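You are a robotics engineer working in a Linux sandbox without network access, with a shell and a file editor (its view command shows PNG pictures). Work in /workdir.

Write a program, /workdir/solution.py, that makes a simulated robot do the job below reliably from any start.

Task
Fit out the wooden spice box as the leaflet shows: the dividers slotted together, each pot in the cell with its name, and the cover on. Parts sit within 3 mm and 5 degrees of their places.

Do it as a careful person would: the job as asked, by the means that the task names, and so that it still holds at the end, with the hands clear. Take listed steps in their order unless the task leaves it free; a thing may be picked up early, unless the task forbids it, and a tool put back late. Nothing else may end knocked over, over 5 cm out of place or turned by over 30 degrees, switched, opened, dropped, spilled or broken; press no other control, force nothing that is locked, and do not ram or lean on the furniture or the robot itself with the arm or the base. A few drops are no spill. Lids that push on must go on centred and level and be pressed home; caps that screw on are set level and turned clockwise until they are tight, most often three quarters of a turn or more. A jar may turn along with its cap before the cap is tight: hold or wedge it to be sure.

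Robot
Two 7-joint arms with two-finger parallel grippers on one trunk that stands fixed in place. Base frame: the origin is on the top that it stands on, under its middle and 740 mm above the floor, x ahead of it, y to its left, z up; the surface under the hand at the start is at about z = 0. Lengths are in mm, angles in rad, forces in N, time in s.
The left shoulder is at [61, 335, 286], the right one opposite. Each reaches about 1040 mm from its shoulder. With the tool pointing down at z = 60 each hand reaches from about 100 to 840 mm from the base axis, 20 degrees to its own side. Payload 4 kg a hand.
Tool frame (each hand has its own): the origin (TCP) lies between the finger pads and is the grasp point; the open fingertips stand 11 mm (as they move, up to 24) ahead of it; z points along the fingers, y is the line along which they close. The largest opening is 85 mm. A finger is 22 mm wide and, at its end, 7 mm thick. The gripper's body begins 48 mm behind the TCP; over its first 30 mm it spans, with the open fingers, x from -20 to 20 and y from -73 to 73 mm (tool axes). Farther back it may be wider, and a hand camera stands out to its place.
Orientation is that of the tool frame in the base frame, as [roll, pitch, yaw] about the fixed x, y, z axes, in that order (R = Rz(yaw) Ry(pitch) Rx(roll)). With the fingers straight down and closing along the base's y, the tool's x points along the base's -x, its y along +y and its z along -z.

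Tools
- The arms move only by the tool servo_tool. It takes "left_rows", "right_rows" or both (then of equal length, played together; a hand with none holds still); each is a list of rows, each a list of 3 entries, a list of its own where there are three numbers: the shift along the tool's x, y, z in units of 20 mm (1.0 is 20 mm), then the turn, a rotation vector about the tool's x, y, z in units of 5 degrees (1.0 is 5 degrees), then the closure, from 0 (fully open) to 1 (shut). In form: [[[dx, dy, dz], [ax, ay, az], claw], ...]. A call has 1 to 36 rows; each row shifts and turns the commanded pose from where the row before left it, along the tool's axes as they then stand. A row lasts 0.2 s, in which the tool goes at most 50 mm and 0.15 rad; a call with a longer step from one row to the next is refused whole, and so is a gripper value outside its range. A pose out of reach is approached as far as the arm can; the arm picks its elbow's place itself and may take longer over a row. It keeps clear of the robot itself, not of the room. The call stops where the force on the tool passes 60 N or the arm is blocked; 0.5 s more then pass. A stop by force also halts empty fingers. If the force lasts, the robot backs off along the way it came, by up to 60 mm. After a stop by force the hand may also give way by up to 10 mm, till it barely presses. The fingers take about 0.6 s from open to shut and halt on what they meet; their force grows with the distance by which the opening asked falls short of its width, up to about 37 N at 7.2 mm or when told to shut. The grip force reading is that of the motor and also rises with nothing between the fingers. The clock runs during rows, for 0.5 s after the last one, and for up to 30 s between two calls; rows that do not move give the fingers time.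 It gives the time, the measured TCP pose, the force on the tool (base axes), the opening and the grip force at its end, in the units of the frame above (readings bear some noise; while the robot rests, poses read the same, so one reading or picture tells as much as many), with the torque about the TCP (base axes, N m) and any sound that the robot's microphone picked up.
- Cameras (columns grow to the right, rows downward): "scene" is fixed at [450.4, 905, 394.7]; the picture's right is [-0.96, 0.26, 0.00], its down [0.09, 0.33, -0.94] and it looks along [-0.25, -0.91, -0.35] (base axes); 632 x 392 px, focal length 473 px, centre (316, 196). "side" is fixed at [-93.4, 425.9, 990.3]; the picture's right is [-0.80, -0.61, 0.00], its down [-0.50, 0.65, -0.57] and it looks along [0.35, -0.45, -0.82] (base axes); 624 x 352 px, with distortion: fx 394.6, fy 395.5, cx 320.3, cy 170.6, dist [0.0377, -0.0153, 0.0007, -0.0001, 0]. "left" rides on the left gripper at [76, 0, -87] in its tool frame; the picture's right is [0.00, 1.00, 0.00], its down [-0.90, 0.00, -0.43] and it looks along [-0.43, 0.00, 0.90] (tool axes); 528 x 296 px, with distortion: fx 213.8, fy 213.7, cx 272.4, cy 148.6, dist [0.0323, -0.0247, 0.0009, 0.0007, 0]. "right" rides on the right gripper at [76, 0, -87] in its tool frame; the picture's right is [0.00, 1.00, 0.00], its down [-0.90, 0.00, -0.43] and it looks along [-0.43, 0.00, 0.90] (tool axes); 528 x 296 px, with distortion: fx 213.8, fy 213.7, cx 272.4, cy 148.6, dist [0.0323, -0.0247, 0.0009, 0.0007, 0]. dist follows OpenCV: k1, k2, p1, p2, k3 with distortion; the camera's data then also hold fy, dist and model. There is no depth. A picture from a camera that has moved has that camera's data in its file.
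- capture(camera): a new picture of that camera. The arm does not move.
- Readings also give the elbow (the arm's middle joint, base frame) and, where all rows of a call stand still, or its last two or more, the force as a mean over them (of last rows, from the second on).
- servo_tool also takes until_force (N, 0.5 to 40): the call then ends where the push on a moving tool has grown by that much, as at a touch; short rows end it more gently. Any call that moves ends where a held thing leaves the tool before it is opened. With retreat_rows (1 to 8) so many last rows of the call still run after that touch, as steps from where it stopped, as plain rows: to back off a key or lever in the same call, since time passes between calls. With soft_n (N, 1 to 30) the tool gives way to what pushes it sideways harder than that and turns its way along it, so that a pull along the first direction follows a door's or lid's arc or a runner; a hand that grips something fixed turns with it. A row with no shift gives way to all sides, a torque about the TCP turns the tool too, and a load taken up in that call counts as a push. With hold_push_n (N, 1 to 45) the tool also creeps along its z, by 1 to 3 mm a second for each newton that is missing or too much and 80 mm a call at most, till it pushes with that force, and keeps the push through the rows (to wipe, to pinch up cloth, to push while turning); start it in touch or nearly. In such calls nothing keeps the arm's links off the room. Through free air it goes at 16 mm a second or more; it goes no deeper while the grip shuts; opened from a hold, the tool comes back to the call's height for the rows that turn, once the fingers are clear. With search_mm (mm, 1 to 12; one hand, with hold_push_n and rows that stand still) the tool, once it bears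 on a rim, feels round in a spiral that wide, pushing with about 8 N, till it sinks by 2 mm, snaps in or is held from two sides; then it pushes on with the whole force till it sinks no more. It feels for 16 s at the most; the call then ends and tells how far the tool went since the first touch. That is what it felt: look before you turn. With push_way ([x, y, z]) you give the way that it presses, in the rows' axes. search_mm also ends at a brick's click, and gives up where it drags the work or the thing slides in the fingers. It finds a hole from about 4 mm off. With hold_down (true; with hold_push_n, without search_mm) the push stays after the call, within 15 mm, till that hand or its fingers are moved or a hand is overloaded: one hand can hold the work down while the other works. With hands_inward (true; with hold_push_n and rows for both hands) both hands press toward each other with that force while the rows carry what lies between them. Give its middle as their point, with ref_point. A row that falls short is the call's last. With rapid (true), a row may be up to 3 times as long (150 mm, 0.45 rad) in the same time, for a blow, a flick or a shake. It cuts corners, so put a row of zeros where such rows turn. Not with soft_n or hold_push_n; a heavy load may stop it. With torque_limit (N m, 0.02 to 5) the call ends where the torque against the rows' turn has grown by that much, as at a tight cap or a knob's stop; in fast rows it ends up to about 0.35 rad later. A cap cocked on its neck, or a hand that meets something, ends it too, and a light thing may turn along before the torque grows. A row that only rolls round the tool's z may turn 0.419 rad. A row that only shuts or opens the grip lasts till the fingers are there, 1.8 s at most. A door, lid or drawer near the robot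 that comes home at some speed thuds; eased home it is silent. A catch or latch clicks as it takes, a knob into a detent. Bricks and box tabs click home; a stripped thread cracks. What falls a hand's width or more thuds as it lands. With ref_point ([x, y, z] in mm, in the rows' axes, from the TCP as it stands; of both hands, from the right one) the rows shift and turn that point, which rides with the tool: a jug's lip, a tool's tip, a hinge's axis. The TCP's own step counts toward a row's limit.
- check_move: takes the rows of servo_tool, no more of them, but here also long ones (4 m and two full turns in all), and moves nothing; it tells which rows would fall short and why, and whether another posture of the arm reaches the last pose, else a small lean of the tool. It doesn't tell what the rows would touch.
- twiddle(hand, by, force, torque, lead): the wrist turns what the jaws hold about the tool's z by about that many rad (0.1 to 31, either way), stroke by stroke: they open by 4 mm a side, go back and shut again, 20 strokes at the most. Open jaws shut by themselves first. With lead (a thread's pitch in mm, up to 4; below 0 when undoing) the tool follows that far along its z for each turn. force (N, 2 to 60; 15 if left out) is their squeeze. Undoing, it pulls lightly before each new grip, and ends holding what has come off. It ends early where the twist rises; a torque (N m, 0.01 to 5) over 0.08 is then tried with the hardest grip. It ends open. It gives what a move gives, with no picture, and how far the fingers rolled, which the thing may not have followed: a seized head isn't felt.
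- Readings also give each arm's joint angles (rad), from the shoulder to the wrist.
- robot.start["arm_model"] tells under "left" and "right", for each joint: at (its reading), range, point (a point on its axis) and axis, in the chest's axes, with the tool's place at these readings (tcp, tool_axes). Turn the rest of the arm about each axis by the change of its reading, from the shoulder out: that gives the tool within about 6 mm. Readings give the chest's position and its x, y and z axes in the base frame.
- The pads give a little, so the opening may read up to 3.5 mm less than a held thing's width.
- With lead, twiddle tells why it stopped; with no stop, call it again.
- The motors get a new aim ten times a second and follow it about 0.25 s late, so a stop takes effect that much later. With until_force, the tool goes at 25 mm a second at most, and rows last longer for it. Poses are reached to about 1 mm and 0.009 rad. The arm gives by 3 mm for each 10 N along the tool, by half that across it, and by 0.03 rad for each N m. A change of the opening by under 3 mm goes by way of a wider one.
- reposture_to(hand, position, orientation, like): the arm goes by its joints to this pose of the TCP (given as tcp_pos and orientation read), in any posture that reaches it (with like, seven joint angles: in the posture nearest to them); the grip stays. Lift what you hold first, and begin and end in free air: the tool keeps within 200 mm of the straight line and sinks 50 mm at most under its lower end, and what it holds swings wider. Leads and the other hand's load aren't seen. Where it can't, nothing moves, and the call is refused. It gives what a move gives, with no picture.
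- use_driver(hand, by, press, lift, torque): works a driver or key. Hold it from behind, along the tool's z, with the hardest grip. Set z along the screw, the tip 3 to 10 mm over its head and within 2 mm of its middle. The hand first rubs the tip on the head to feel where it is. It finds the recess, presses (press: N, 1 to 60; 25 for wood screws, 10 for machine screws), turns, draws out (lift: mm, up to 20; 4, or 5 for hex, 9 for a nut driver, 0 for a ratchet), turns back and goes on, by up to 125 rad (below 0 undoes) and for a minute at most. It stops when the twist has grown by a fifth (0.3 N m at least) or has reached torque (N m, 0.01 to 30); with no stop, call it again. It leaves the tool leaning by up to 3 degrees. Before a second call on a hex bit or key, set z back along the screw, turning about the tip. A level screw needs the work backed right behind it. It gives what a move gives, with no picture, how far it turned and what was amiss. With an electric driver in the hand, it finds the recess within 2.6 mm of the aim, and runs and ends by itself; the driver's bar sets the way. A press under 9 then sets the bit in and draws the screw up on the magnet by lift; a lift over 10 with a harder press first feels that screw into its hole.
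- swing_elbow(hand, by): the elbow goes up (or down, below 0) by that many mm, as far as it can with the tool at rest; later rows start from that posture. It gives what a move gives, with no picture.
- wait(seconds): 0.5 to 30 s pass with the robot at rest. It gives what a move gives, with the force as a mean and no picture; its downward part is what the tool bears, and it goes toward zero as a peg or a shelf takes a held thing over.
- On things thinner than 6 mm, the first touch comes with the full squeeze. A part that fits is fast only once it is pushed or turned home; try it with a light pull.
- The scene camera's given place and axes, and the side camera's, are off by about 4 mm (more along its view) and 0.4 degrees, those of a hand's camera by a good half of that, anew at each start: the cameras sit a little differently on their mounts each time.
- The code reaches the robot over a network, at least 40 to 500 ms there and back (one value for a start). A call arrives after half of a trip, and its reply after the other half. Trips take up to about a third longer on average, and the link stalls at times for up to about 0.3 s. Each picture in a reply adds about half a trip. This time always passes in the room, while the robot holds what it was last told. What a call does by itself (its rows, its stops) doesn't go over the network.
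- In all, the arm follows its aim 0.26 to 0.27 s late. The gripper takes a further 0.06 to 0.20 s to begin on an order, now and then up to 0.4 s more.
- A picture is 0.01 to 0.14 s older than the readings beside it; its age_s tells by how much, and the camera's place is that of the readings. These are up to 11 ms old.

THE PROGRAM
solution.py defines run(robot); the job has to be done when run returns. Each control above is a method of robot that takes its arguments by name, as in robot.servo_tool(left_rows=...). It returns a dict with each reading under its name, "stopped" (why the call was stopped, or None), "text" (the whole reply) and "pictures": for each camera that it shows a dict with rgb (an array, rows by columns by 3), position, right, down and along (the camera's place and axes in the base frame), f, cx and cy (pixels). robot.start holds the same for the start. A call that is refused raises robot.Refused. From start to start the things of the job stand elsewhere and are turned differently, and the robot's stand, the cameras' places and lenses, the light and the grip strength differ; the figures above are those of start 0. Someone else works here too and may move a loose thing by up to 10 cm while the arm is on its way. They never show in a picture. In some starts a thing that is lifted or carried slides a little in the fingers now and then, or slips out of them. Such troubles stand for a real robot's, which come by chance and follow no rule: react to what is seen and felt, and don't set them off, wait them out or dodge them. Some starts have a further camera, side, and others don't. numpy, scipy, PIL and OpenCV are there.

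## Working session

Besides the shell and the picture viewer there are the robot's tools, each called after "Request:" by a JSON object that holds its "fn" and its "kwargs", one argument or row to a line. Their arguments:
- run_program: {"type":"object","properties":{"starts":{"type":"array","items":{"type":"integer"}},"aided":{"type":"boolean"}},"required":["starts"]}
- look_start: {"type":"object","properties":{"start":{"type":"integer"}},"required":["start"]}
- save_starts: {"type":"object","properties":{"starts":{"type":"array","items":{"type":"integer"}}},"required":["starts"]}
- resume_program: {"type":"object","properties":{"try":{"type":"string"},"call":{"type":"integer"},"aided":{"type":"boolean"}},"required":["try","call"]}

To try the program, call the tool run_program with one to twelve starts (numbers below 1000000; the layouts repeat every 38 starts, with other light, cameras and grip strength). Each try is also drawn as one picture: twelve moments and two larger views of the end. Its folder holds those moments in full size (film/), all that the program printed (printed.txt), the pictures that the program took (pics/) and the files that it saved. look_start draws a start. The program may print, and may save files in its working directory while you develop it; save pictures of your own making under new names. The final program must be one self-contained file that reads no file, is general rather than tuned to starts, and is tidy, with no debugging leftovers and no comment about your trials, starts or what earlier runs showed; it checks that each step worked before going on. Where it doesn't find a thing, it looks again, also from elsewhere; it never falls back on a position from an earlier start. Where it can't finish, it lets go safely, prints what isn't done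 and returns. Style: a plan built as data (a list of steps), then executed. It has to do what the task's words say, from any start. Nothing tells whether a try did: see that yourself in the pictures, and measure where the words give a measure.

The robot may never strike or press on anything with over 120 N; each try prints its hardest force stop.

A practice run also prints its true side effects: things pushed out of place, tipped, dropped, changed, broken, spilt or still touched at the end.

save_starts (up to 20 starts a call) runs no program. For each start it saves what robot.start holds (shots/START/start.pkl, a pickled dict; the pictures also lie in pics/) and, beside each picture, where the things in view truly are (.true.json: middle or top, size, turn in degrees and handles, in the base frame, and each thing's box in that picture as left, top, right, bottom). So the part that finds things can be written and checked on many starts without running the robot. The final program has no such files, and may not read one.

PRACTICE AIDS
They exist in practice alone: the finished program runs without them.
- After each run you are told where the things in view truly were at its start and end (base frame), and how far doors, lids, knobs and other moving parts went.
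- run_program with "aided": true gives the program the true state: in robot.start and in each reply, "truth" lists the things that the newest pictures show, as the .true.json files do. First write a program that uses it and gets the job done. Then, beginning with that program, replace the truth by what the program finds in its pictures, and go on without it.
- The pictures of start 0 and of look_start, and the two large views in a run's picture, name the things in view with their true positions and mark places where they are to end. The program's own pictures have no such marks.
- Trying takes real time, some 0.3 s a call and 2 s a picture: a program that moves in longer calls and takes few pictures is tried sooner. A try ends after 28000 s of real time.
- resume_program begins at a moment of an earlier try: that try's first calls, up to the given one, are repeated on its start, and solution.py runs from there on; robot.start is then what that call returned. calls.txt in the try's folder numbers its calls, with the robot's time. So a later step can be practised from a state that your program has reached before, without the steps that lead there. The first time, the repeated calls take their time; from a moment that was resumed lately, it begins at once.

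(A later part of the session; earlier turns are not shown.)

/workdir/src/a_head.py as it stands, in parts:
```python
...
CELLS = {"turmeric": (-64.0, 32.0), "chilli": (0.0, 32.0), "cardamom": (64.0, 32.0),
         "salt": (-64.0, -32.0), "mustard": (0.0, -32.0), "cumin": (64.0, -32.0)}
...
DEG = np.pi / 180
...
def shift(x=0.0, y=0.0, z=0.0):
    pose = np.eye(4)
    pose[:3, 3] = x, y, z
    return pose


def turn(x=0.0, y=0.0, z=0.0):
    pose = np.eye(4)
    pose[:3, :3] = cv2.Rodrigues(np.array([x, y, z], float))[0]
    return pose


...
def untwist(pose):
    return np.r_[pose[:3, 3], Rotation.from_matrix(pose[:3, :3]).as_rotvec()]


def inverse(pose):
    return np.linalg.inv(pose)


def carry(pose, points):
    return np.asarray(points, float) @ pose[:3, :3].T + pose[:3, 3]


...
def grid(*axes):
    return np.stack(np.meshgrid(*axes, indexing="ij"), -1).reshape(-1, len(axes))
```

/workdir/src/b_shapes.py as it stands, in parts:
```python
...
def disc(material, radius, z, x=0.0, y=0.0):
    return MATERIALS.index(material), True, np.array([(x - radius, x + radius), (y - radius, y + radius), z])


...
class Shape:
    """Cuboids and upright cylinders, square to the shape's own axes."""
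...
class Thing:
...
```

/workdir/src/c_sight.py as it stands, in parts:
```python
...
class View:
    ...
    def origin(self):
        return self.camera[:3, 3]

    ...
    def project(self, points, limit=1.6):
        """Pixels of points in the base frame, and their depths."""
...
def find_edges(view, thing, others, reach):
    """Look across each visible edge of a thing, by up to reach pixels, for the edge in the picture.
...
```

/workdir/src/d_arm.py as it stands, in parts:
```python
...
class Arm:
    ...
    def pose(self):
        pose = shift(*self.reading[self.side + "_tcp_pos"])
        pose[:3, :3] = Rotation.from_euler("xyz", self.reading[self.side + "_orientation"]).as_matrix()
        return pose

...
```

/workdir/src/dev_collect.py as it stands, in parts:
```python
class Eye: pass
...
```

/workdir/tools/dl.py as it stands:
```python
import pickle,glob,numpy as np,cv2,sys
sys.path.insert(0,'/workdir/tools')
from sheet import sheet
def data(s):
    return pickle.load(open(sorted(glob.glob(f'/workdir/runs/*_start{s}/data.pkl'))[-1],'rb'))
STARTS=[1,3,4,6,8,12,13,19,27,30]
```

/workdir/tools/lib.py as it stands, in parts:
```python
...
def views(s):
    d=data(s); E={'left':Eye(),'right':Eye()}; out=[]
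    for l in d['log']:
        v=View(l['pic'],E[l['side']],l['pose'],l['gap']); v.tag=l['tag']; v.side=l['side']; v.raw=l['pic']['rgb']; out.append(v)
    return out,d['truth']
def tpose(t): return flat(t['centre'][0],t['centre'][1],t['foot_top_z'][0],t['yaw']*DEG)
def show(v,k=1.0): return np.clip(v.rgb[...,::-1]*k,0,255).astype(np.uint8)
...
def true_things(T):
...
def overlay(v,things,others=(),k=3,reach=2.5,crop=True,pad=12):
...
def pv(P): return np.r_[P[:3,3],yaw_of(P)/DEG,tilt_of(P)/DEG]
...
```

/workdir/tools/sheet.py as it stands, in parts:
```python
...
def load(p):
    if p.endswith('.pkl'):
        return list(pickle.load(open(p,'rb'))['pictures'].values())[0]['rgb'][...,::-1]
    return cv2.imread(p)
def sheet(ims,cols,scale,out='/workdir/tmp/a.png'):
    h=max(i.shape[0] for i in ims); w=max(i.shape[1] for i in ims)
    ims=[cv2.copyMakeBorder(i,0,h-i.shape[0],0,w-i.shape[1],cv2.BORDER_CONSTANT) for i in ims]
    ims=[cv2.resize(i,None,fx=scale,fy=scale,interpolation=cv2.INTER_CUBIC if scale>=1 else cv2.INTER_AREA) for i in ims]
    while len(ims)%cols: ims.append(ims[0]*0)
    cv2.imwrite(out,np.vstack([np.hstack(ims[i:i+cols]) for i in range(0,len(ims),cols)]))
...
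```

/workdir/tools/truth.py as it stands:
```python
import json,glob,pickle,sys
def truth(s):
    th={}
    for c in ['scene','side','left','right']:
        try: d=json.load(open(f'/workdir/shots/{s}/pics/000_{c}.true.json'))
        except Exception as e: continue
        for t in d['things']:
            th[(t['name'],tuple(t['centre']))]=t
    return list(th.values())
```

View /workdir/tmp/a.png

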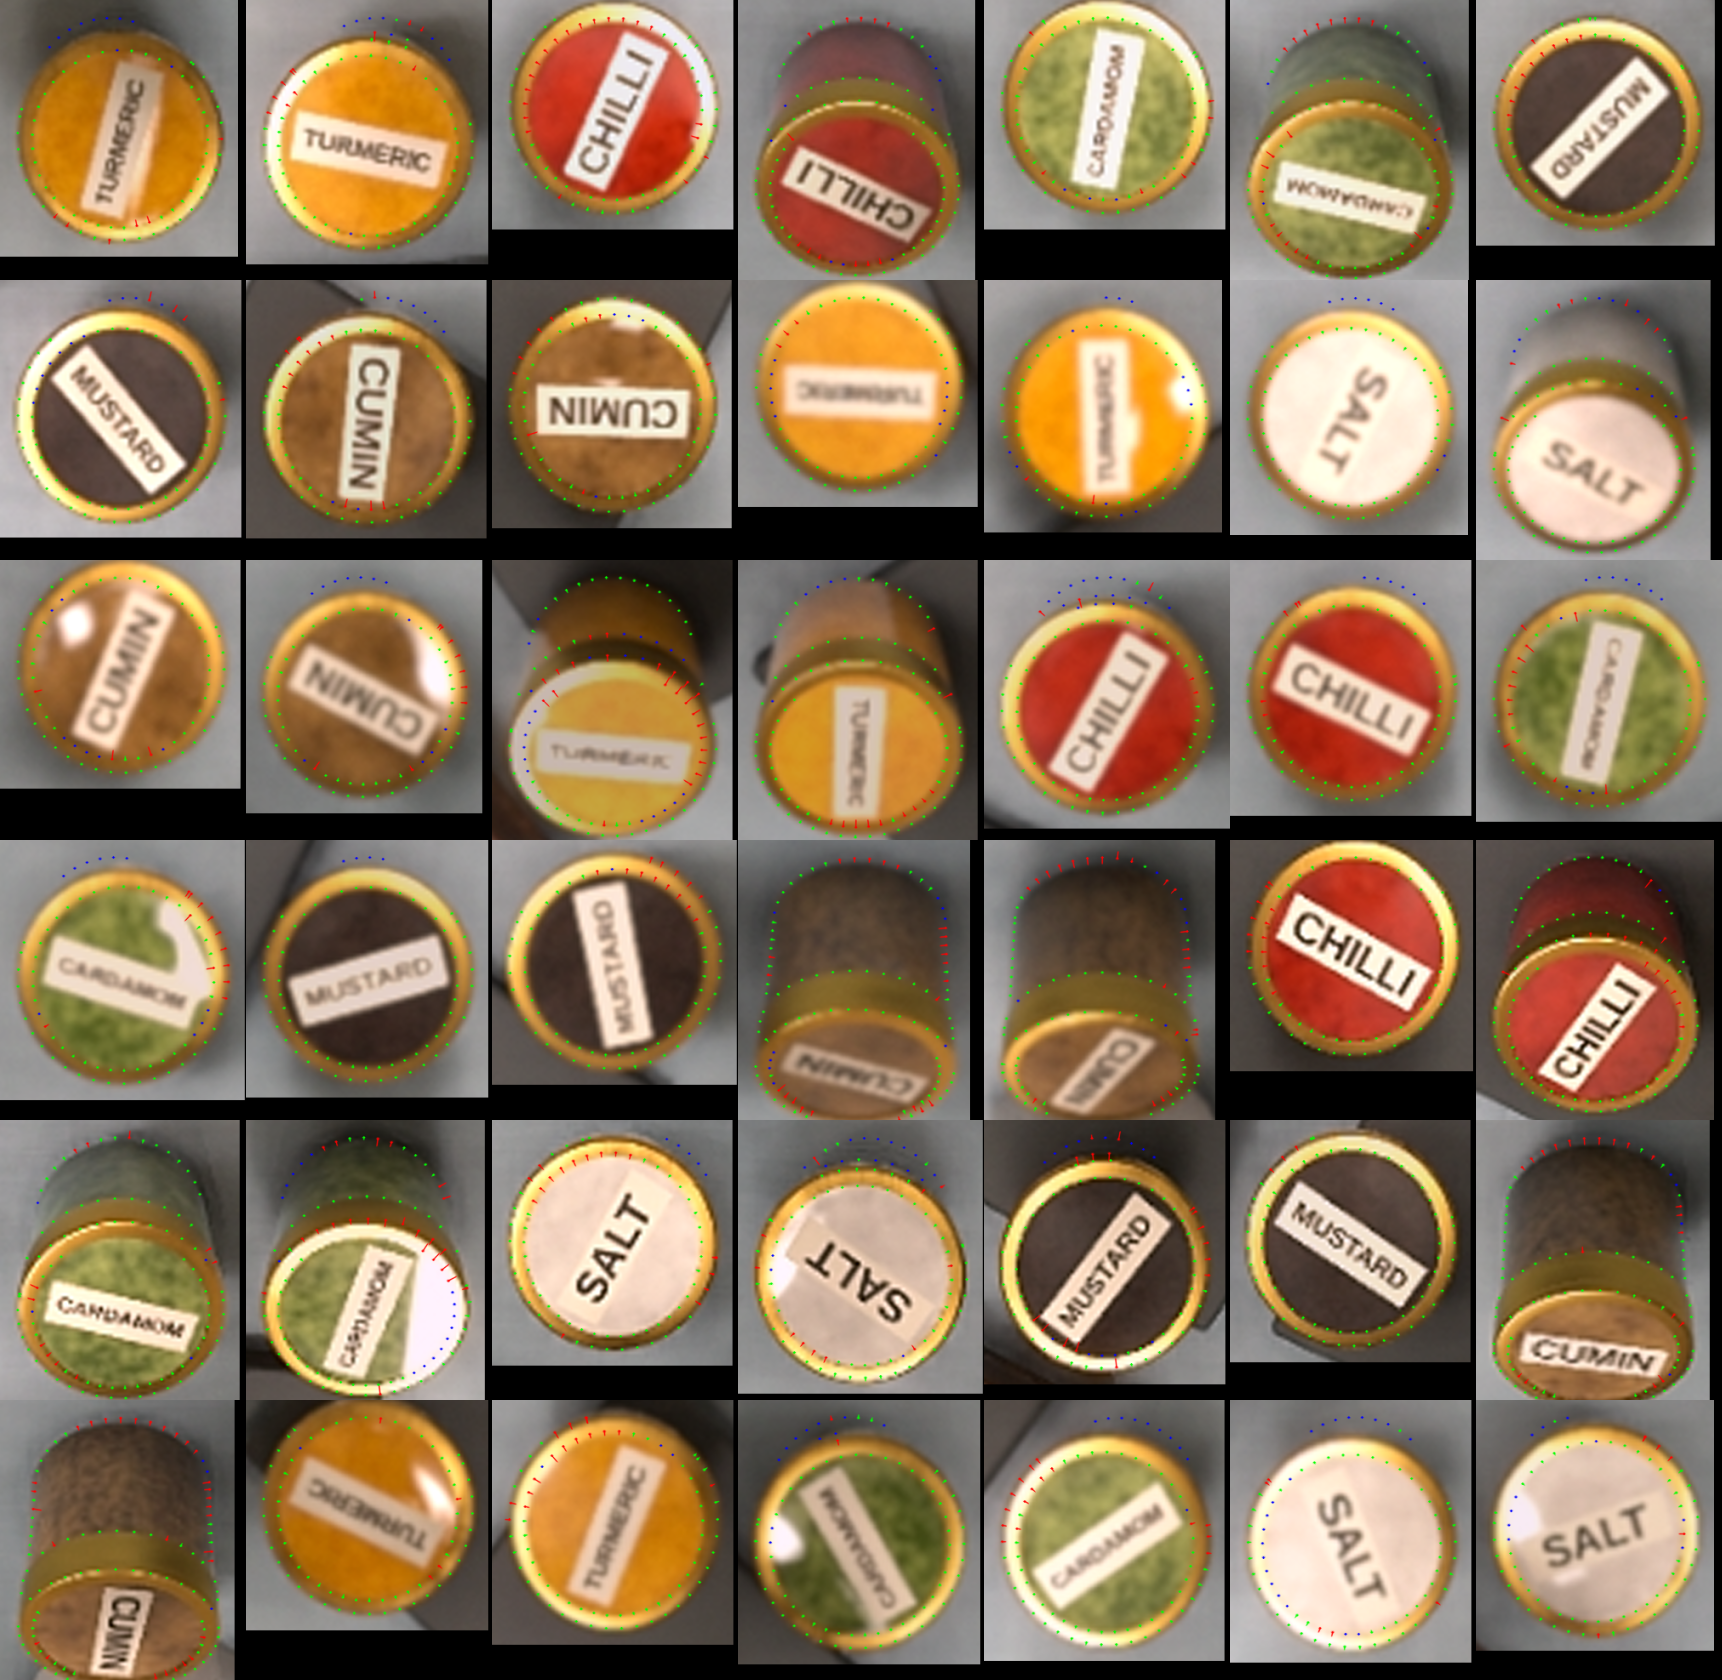

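```bash
cd /workdir && cat >> tools/lib.py <<'E'
def cached(s):
    vs,T=views(s); vs[0].eye.correction=pickle.load(open('/workdir/tmp/cal.pkl','rb'))[s]; return vs,T,true_things(T)
E
cat > tools/f3.py <<'E'
import sys,time; sys.path.insert(0,'/workdir/tools')
from lib import *
D=[cached(s) for s in STARTS]
dims={'jar':[23.5,0.5],'lidlo':[25,37],'lidhi':[25,46.5],'win':[21,48]}
for it in range(3):
    R={}
    for n in CELLS: SHAPES[n]=Shape([disc(n,dims['jar'][0],(dims['jar'][1],dims['lidlo'][1])),disc('brass',25,(dims['lidlo'][1],dims['lidhi'][1])),disc(n,dims['win'][0],(dims['win'][1]-.1,dims['win'][1]))])
    for vs,T,th in D:
        for t in th:
            if t.kind in CELLS and t.t['tilt']<2:
                bv=[v for v in vs[4:] if v.side=='right' and np.linalg.norm(v.origin-t.pose[:3,3])<300]; oth=[o for o in th if o is not t]
                fit(t,bv,oth,freedom=ON_TABLE*[1,1,1,1,1,1e-3],reaches=(3,2))
                for v in bv:
                    P,A,m,w=find_edges(v,t,oth,3)
                    if not len(P): continue
                    L=carry(inverse(t.pose),P); Al=A@t.pose[:3,:3]; r=np.hypot(L[:,0],L[:,1]); dr=(Al[:,:2]*L[:,:2]).sum(1)/r
                    for k,(rr,zz) in dims.items():
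                        if k.startswith('lid'): rr=25
                        sel=(abs(r-rr)<.01)&(abs(L[:,2]-zz)<.01)&(w>.15)
                        if k=='lidhi':
                            out=dr*0>1
                            eye=carry(inverse(t.pose),v.origin); out=((eye-L)[:,:2]*L[:,:2]).sum(1)<0
                            R.setdefault('lidhi near',[]).append(np.c_[dr,Al[:,2],m][sel&~out]); sel&=out
                        R.setdefault(k,[]).append(np.c_[dr,Al[:,2],m][sel])
                    sel=(abs(r-dims['jar'][0])<.01)&(L[:,2]>1.5)&(L[:,2]<35)&(w>.15); R.setdefault('jarside',[]).append(np.c_[dr,Al[:,2],m][sel])
                    sel=(abs(r-25)<.01)&(L[:,2]>dims['lidlo'][1]+.1)&(L[:,2]<dims['lidhi'][1]-.1)&(w>.15); R.setdefault('lidside',[]).append(np.c_[dr,Al[:,2],m][sel])
    for k,a in R.items():
        a=np.vstack(a); x=np.zeros(2)
        for _ in range(10):
            w=1/(1+((a[:,2]-a[:,:2]@x)/.7)**2); x=np.linalg.solve((a[:,:2].T*w)@a[:,:2]+np.eye(2)*.1,(a[:,:2].T*w)@a[:,2])
        print(k,len(a),x,'mad %.2f'%np.median(abs(a[:,2]-a[:,:2]@x)))
    break
E
python3 tools/f3.py
```

```text
jar 612 [ 0.16 -0.22] mad 0.36
lidlo 1149 [-0.43 -1.08] mad 0.33
lidhi near 1239 [-0.75 -0.15] mad 0.38
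lidhi 4155 [-0.47  0.84] mad 0.34
win 4574 [-0.09 -0.67] mad 0.26
jarside 306 [0.46 0.  ] mad 0.45
lidside 304 [-0.47 -0.  ] mad 0.56
```

```bash
cd /workdir && sed -i 's/^POT_RADIUS, JAR_RADIUS, WINDOW_RADIUS = .*/POT_RADIUS, JAR_RADIUS, WINDOW_RADIUS = 24.5, 23.8, 20.9/; s/^POT_HEIGHT, LID_HEIGHT = .*/POT_HEIGHT, LID_HEIGHT = 47.3, 11.3/' src/a_head.py && cat >> tools/lib.py <<'E'
def xviews(pat,eye):
    out=[]
    for f in sorted(glob.glob(pat)):
        d=pickle.load(open(f,'rb')); side,p=list(d['pictures'].items())[0]
        C=np.eye(4); C[:3,:3]=Rotation.from_matrix(np.array([p['right'],p['down'],p['along']]).T).as_matrix(); C[:3,3]=p['position']
        M=shift(75.7,.2,-87.1)@turn(y=-25.45*DEG)@turn(z=90*DEG)
        v=View(p,eye,C@inverse(M),85); v.raw=p['rgb']; out.append(v)
    return out
E
cat > tools/f4.py <<'E'
import sys,time; sys.path.insert(0,'/workdir/tools')
from lib import *
from truth import truth
th=true_things(truth(2)); e=Eye(); box=[t for t in th if t.kind=='box'][0]
bv=xviews('/workdir/runs/006_start2/x_box*.pkl',e)
q=fit(box,bv,calibrate=e,reaches=(8,6,4,2.5,2)); c=untwist(e.correction); print(q,pv(box.pose),c[:3],c[3:]/DEG,np.load('/workdir/tmp/c_left2.npy'))
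for v in bv:
    b=Thing('box',box.pose); q=fit(b,[v],reaches=(2.5,2)); print('%.2f'%q,(pv(b.pose)-pv(box.pose))[[0,1,3]],v.origin.round())
cv=xviews('/workdir/runs/006_start2/x_cov*.pkl',e); dv=xviews('/workdir/runs/006_start2/x_div*.pkl',e)
cov=[t for t in th if t.kind=='cover'][0]; print(fit(cov,cv,freedom=ANYHOW,reaches=(10,8,6,4,2.5,2)),pv(cov.pose))
for v in cv:
    b=Thing('cover',cov.pose); q=fit(b,[v],freedom=ANYHOW,reaches=(4,2.5,2)); d=untwist(inverse(cov.pose)@b.pose); print('%.2f'%q,d[:3],d[3:]/DEG,v.origin.round())
ds=[t for t in th if t.kind in('long','short')]
for t in ds:
    print(t.kind,fit(t,dv,freedom=ANYHOW*[1,1,1,.1,1,1]),pv(t.pose),pv(tpose(t.t)))
    for v in dv:
        b=Thing(t.kind,t.pose); q=fit(b,[v],reaches=(4,2.5,2)); d=untwist(inverse(t.pose)@b.pose); print('   %.2f'%q,d[:2],d[5:]/DEG,carry(inverse(t.pose),v.origin).round())
sheet([overlay(v,[cov])[:600,:900] for v in cv[:8:2]]+[overlay(v,ds)[:600,:900] for v in dv[:8:2]],2,.85,'/workdir/tmp/a.png')
E
python3 tools/f4.py
```

```text
0.8379276489691111 [ 334.66 -129.77    0.    -89.98    0.  ] [-0.14  1.4   4.87] [-0.19  0.05  0.09] [-0.17  0.89  4.53 -0.01  0.    0.  ]
0.89 [ 0.07  0.02 -0.01] [ 360. -131.  199.]
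0.82 [0.02 0.19 0.06] [ 430. -129.  156.]
0.89 [ 0.13  0.02 -0.02] [ 352. -146.  199.]
0.84 [-0.16 -0.    0.02] [ 403. -198.  156.]
0.87 [-0.11 -0.12 -0.02] [ 335. -155.  198.]
0.84 [ 0.08  0.22 -0.03] [ 334. -226.  156.]
0.89 [ 0.16 -0.06  0.01] [ 318. -147.  199.]
0.89 [ 0.09  0.13 -0.01] [ 267. -198.  155.]
0.90 [-0.06  0.3   0.06] [ 310. -129.  199.]
0.82 [-0.02 -0.04 -0.02] [ 238. -130.  156.]
0.83 [-0.04 -0.    0.05] [ 313. -118.  198.]
0.76 [-0.05 -0.06 -0.1 ] [252. -82. 156.]
0.85 [ 0.05 -0.11  0.01] [ 314. -130.  157.]
0.82 [ 0.15 -0.23  0.06] [ 247. -130.  126.]
0.82 [-0.13  0.18 -0.01] [ 334. -150.  158.]
0.82 [ 0.09  0.2  -0.02] [ 335. -217.  126.]
0.85 [-0.2  -0.04  0.02] [ 353. -131.  157.]
0.78 [ 0.01 -0.08  0.02] [ 422. -130.  126.]
0.85 [-0.11 -0.19  0.08] [ 344. -112.  158.]
0.72 [ 0.17  0.09 -0.19] [379. -54. 125.]
0.7151302824611342 [ 264.96  116.39    6.47 -162.32    3.65]
0.77 [ 0.09  0.03 -0.27] [-0.19 -0.17  0.01] [283. 124. 228.]
0.78 [ 0.34 -0.26 -0.7 ] [-0.01  0.18 -0.04] [361. 152. 199.]
0.77 [ 0.8   0.11 -0.52] [-0.08 -0.07 -0.12] [413. 171. 138.]
0.88 [ 0.28 -0.35 -0.66] [-0.43 -0.59  0.12] [271.  93. 229.]
0.79 [-0.03 -0.44 -0.41] [ 0.25 -0.18  0.01] [298.  18. 197.]
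0.82 [ 0.02 -1.   -0.09] [ 0.22 -0.13  0.03] [315. -34. 139.]
0.76 [ 0.03 -0.06 -0.03] [-0.29 -0.11 -0.07] [241. 108. 229.]
0.78 [-0.17  0.32  0.17] [-0.08 -0.29 -0.11] [164.  80. 198.]
0.78 [-0.67  0.11  0.09] [-0.08 -0.06 -0.05] [112.  61. 139.]
long 0.9114503816793893 [420.74 348.34  37.69 -89.15   0.08] [421. 348.  12. -89.   0.]
   0.92 [-0.22  0.09] [-0.] [ 14. -25. 156.]
   0.88 [-0.29  0.08] [-0.01] [ 52. -91. 115.]
   0.97 [-0.17 -0.06] [0.03] [ 29.  -1. 154.]
   0.97 [-0.04  0.01] [-0.03] [104.  -1. 116.]
   0.86 [ 0.21 -0.09] [0.] [ 21.  20. 154.]
   0.93 [ 0.   -0.37] [0.02] [ 76.  72. 115.]
   0.89 [0.21 0.18] [0.03] [  2.  29. 156.]
   0.86 [0.41 0.23] [0.09] [  2. 105. 115.]
   0.98 [-0.44  0.03] [0.01] [-27.   0. 155.]
   1.00 [-0.29 -0.09] [-0.07] [-105.    1.  115.]
short 0.9089184060721063 [372.73 347.51  37.62 -89.1    0.42] [373. 347.  12. -89.   0.]
   0.88 [-0.23  0.08] [0.01] [ 13.  21. 156.]
   0.92 [-0.44  0.08] [-0.04] [ 52. -44. 114.]
   0.95 [-0.09 -0.07] [0.01] [ 29.  46. 154.]
   0.91 [-0.68 -0.17] [-0.] [104.  46. 117.]
   0.93 [ 0.13 -0.06] [-0.01] [ 21.  66. 155.]
   0.85 [0.11 0.05] [0.1] [ 76. 119. 116.]
   0.96 [0.16 0.27] [0.01] [  2.  75. 156.]
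   0.91 [0.3  0.48] [0.29] [  2. 152. 116.]
   0.91 [ 0.04 -0.01] [0.01] [-28.  47. 156.]
   0.92 [ 0.72 -0.06] [-0.06] [-105.   48.  115.]
short 0.8824091778202677 [468.74 349.02  37.76 -89.14   0.18] [469. 349.  12. -89.   0.]
   0.92 [-0.09  0.09] [0.03] [ 13. -73. 156.]
   0.93 [0.13 0.03] [-0.05] [  52. -138.  115.]
   0.91 [-0.1  -0.07] [0.03] [ 29. -49. 154.]
   0.90 [-0.51  0.15] [-0.05] [104. -49. 116.]
   0.91 [ 0.36 -0.1 ] [0.01] [ 21. -28. 154.]
   0.94 [-0.09 -0.38] [0.01] [ 76.  24. 115.]
   0.74 [0.13 0.1 ] [0.05] [  2. -19. 156.]
   0.89 [0.39 0.1 ] [0.04] [  2.  57. 115.]
   0.93 [-0.02  0.07] [0.02] [-28. -48. 156.]
   0.91 [ 0.73 -0.07] [-0.07] [-105.  -47.  115.]
```

View /workdir/tmp/a.png

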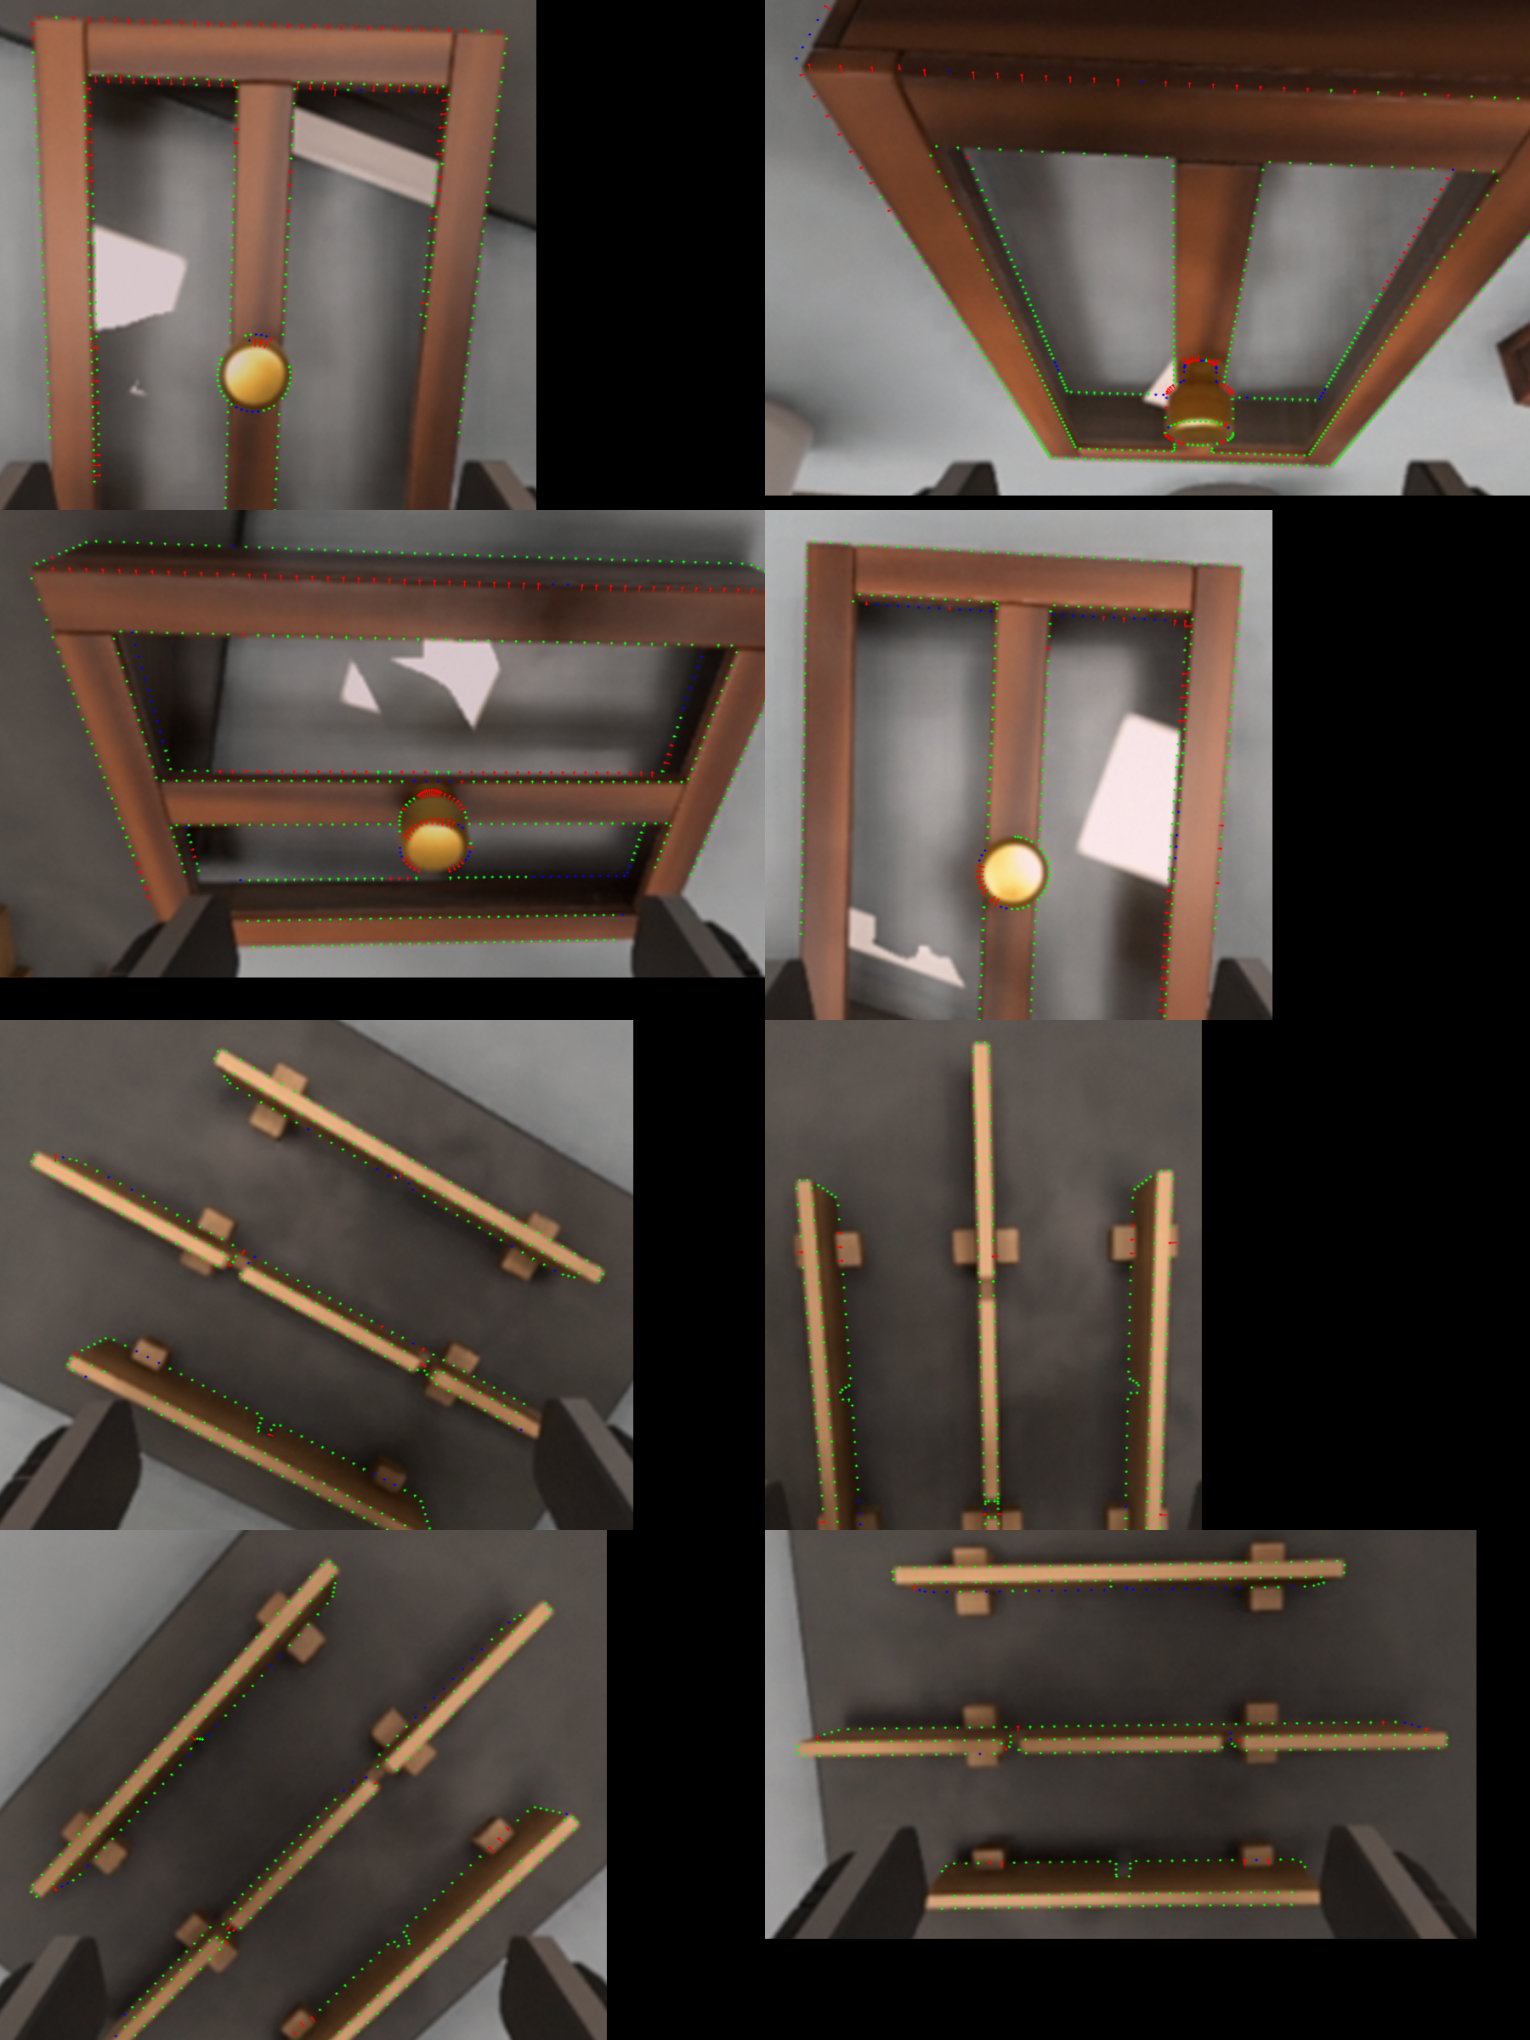

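```bash
cd /workdir && cat >> tools/lib.py <<'E'
def regress(pairs,minn=25):
    """pairs: (thing, view, others). Offsets of straight edges grouped by symmetry."""
    R={}
    for t,v,oth in pairs:
        P,A,m,w=find_edges(v,t,oth,3)
        if not len(P): continue
        L=carry(inverse(t.pose),P); Al=A@t.pose[:3,:3]; eye=carry(inverse(t.pose),v.origin)
        for l,a,mm,ww in zip(L,Al,m,w):
            if ww<.08: continue
            ax=np.argmin(abs(a))
            if abs(a[ax])>1e-6: continue
            o=[k for k in range(3) if k!=ax]; sg=np.array([np.sign(l[0]) or 1,np.sign(l[1]) or 1,1])
            key=('xyz'[ax],)+tuple(float(x) for x in np.round((l*sg)[o],1))
            R.setdefault(key,[]).append(np.r_[(a*sg)[o],mm])
    for k in sorted(R):
        a=np.array(R[k]); x=np.zeros(2)
        if len(a)<minn: continue
        for _ in range(10):
            w=1/(1+((a[:,2]-a[:,:2]@x)/.7)**2); x=np.linalg.solve((a[:,:2].T*w)@a[:,:2]+np.eye(2)*1,(a[:,:2].T*w)@a[:,2])
        print(k,len(a),x,'mad %.2f -> %.2f'%(np.median(abs(a[:,2])),np.median(abs(a[:,2]-a[:,:2]@x))))
E
cat > tools/f5.py <<'E'
import sys,time; sys.path.insert(0,'/workdir/tools')
from lib import *
from truth import truth
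th=true_things(truth(2)); e=Eye(); box=[t for t in th if t.kind=='box'][0]
bv=xviews('/workdir/runs/006_start2/x_box*.pkl',e)
q=fit(box,bv,calibrate=e,reaches=(8,6,4,2.5,2)); c=untwist(e.correction);print(q,pv(box.pose),c[:3],c[3:]/DEG)
sh=SHAPES['box']; full=sh.points,sh.tangents; k=abs(sh.points[:,2]-8.2)<.01; sh.points,sh.tangents=sh.points[k],sh.tangents[k]
q=fit(box,bv,calibrate=e,reaches=(2,2)); c=untwist(e.correction);print(q,pv(box.pose),c[:3],c[3:]/DEG)
for v in bv[::3]:
    b=Thing('box',box.pose); q=fit(b,[v],reaches=(2.5,2)); print('%.2f'%q,(pv(b.pose)-pv(box.pose))[[0,1,3]],v.origin.round())
sh.points,sh.tangents=full
regress([(box,v,[]) for v in bv])
cv=xviews('/workdir/runs/006_start2/x_cov*.pkl',e); dv=xviews('/workdir/runs/006_start2/x_div*.pkl',e)
cov=[t for t in th if t.kind=='cover'][0]; print(fit(cov,cv,freedom=ANYHOW,reaches=(10,8,6,4,2.5,2)),pv(cov.pose)); regress([(cov,v,[]) for v in cv])
for t in [t for t in th if t.kind in('long','short')][:2]:
    print(t.kind,fit(t,dv,freedom=ANYHOW*[1,1,1,.1,1,1]),pv(t.pose)); regress([(t,v,[]) for v in dv],10)
def rect(v,P,xs,ys,z):
    g=grid(ys,xs)[:,::-1]; pts=carry(P,np.c_[g,np.full(len(g),z)]).reshape(len(ys),len(xs),3)
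    return cv2.remap(show(v,1.5),v.project(pts)[0].astype(np.float32),None,cv2.INTER_CUBIC)
ims=[]
for v in bv:
    for end in(1,-1):
        ey=carry(inverse(box.pose),v.origin)
        if ey[2]<160 and abs(ey[1])<10 and abs(ey[0])>50: ims.append(rect(v,box.pose,end*np.arange(60,110,.125),np.arange(-20,20,.125),34))
sheet(ims,4,1,'/workdir/tmp/a.png')
E
python3 tools/f5.py
```

```text
0.8379276489691111 [ 334.66 -129.77    0.    -89.98    0.  ] [-0.14  1.4   4.87] [-0.19  0.05  0.09]
0.9926144756277696 [ 334.65 -129.79    0.01  -89.98    0.  ] [-0.19  0.73  4.98] [-0.36  0.08  0.1 ]
1.00 [ 0.17 -0.01 -0.06] [ 360. -131.  199.]
0.98 [-0.16 -0.03 -0.  ] [ 403. -198.  155.]
1.00 [ 0.16 -0.13 -0.04] [ 317. -147.  199.]
0.98 [-0.11  0.03  0.02] [ 238. -130.  155.]
0.97 [-0.02 -0.02 -0.04] [ 314. -130.  156.]
0.97 [0.1  0.07 0.09] [ 335. -217.  126.]
1.00 [ 0.   -0.09 -0.04] [ 344. -112.  157.]
('x', 2.5, 8.0) 32 [0.13 0.27] mad 0.35 -> 0.26
('x', 2.5, 34.0) 66 [ 0.06 -0.57] mad 0.37 -> 0.17
('x', 6.5, 8.0) 40 [-0.11  0.27] mad 0.27 -> 0.21
('x', 6.5, 34.0) 95 [-0.08 -0.6 ] mad 0.41 -> 0.19
('x', 18.8, 8.2) 28 [-0.06 -0.21] mad 0.16 -> 0.17
('x', 43.2, 8.2) 46 [0.04 0.1 ] mad 0.22 -> 0.23
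('x', 57.0, 8.0) 238 [0.18 0.38] mad 0.41 -> 0.17
('x', 57.0, 34.0) 235 [ 0.01 -0.81] mad 0.59 -> 0.30
('x', 62.0, 8.0) 653 [-0.06  0.34] mad 0.18 -> 0.16
('x', 62.0, 34.0) 161 [-0.65  0.15] mad 0.79 -> 0.20
('x', 62.0, 38.0) 1201 [ 0.22 -0.56] mad 0.45 -> 0.32
('x', 66.5, 30.0) 97 [-0.14  0.56] mad 0.56 -> 0.20
('x', 66.5, 38.0) 548 [-0.26 -0.47] mad 0.68 -> 0.24
('x', 72.0, -0.0) 128 [-0.25 -0.73] mad 0.21 -> 0.11
('x', 72.0, 30.0) 869 [-0.16  0.42] mad 0.18 -> 0.19
('y', 12.2, 8.2) 68 [ 0.06 -0.17] mad 0.11 -> 0.12
('y', 25.5, 8.0) 74 [0.08 0.49] mad 0.32 -> 0.25
('y', 25.5, 34.0) 60 [ 0.18 -0.57] mad 0.38 -> 0.16
('y', 29.5, 34.0) 104 [-0.16 -0.36] mad 0.33 -> 0.20
('y', 34.5, 8.0) 53 [0.23 0.39] mad 0.47 -> 0.19
('y', 34.5, 34.0) 57 [ 0.13 -0.46] mad 0.28 -> 0.21
('y', 38.5, 34.0) 116 [-0.22 -0.38] mad 0.47 -> 0.19
('y', 76.2, 8.2) 48 [ 0.27 -0.08] mad 0.38 -> 0.20
('y', 89.0, 8.0) 117 [0.12 0.34] mad 0.39 -> 0.17
('y', 89.0, 34.0) 110 [ 0.09 -0.7 ] mad 0.45 -> 0.29
('y', 94.0, 8.0) 513 [-0.19  0.48] mad 0.19 -> 0.17
('y', 94.0, 34.0) 110 [-0.41 -0.24] mad 0.93 -> 0.29
('y', 94.0, 38.0) 845 [ 0.28 -0.74] mad 0.45 -> 0.30
('y', 98.5, 38.0) 669 [-0.28 -0.49] mad 0.84 -> 0.41
('y', 104.0, 30.0) 333 [-0.29  0.61] mad 0.20 -> 0.17
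('z', 25.5, 57.0) 88 [0.17 0.2 ] mad 0.46 -> 0.20
('z', 25.5, 62.0) 190 [ 0.52 -0.06] mad 0.76 -> 0.51
('z', 29.5, 57.0) 193 [-0.1   0.35] mad 0.31 -> 0.27
('z', 34.5, 57.0) 41 [0.01 0.31] mad 0.56 -> 0.21
('z', 34.5, 62.0) 146 [ 0.33 -0.41] mad 0.72 -> 0.55
('z', 38.5, 57.0) 280 [-0.15  0.26] mad 0.39 -> 0.25
('z', 89.0, 2.5) 79 [0.37 0.03] mad 0.25 -> 0.18
('z', 89.0, 6.5) 197 [ 0.43 -0.01] mad 0.30 -> 0.18
('z', 94.0, 2.5) 73 [-0.86  0.63] mad 1.17 -> 0.50
('z', 94.0, 6.5) 82 [-0.09 -0.48] mad 0.74 -> 0.28
('z', 104.0, 72.0) 28 [-0.08 -0.25] mad 0.49 -> 0.14
0.7164734193830672 [ 264.98  116.42    6.37 -162.33    3.59]
('x', 9.0, 29.0) 77 [-0.17  1.53] mad 1.32 -> 0.08
('x', 9.0, 35.0) 606 [-0.16  0.46] mad 0.37 -> 0.27
('x', 56.5, 29.0) 148 [ 0.51 -0.01] mad 0.79 -> 0.76
('x', 56.5, 35.0) 619 [-0.12  0.6 ] mad 0.31 -> 0.28
('x', 67.0, 0.0) 291 [0.07 1.46] mad 0.73 -> 0.23
('x', 72.0, -0.0) 91 [-0.05  2.03] mad 1.92 -> 0.10
('x', 72.0, 35.0) 811 [-0.57  0.56] mad 0.28 -> 0.28
('y', 88.3, 35.0) 400 [-0.02  0.2 ] mad 0.23 -> 0.20
('y', 99.0, 0.0) 125 [0.56 1.02] mad 0.97 -> 0.24
('y', 104.0, 35.0) 511 [-0.66  0.47] mad 0.35 -> 0.33
('z', 104.0, 72.0) 56 [-0.71 -0.31] mad 1.55 -> 0.31
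long 0.9045801526717557 [420.74 348.21  37.36 -89.17   0.11]
('x', 2.0, -26.0) 232 [-0.05  0.86] mad 0.44 -> 0.28
('x', 2.0, -13.0) 19 [ 0.04 -0.38] mad 0.11 -> 0.08
('x', 2.0, 0.0) 804 [ 0.06 -0.06] mad 0.17 -> 0.14
('y', 29.5, 0.0) 24 [-0.61  0.33] mad 0.61 -> 0.26
('y', 34.5, -13.0) 18 [-0.15  0.1 ] mad 0.29 -> 0.32
('y', 34.5, -0.0) 26 [ 0.39 -0.21] mad 0.77 -> 0.41
('y', 93.5, -0.0) 31 [-0.3   0.23] mad 0.34 -> 0.26
('z', 29.5, 2.0) 23 [-0.22  0.05] mad 0.20 -> 0.17
('z', 34.5, 2.0) 35 [ 0.14 -0.12] mad 0.25 -> 0.25
('z', 93.5, 2.0) 43 [-0.38 -0.11] mad 0.63 -> 0.24
short 0.90104662226451 [372.66 347.46  37.32 -89.12   0.35]
('x', 2.0, -26.0) 262 [-0.1   0.13] mad 0.31 -> 0.34
('x', 2.0, 0.0) 586 [ 0.04 -0.09] mad 0.13 -> 0.11
('y', 2.5, -26.0) 15 [0.22 0.68] mad 0.57 -> 0.29
('y', 61.5, 0.0) 29 [-0.24  0.33] mad 0.34 -> 0.30
('z', 2.5, 2.0) 26 [ 0.23 -0.15] mad 0.33 -> 0.16
('z', 61.5, 2.0) 93 [-0.49  0.01] mad 0.35 -> 0.22
```

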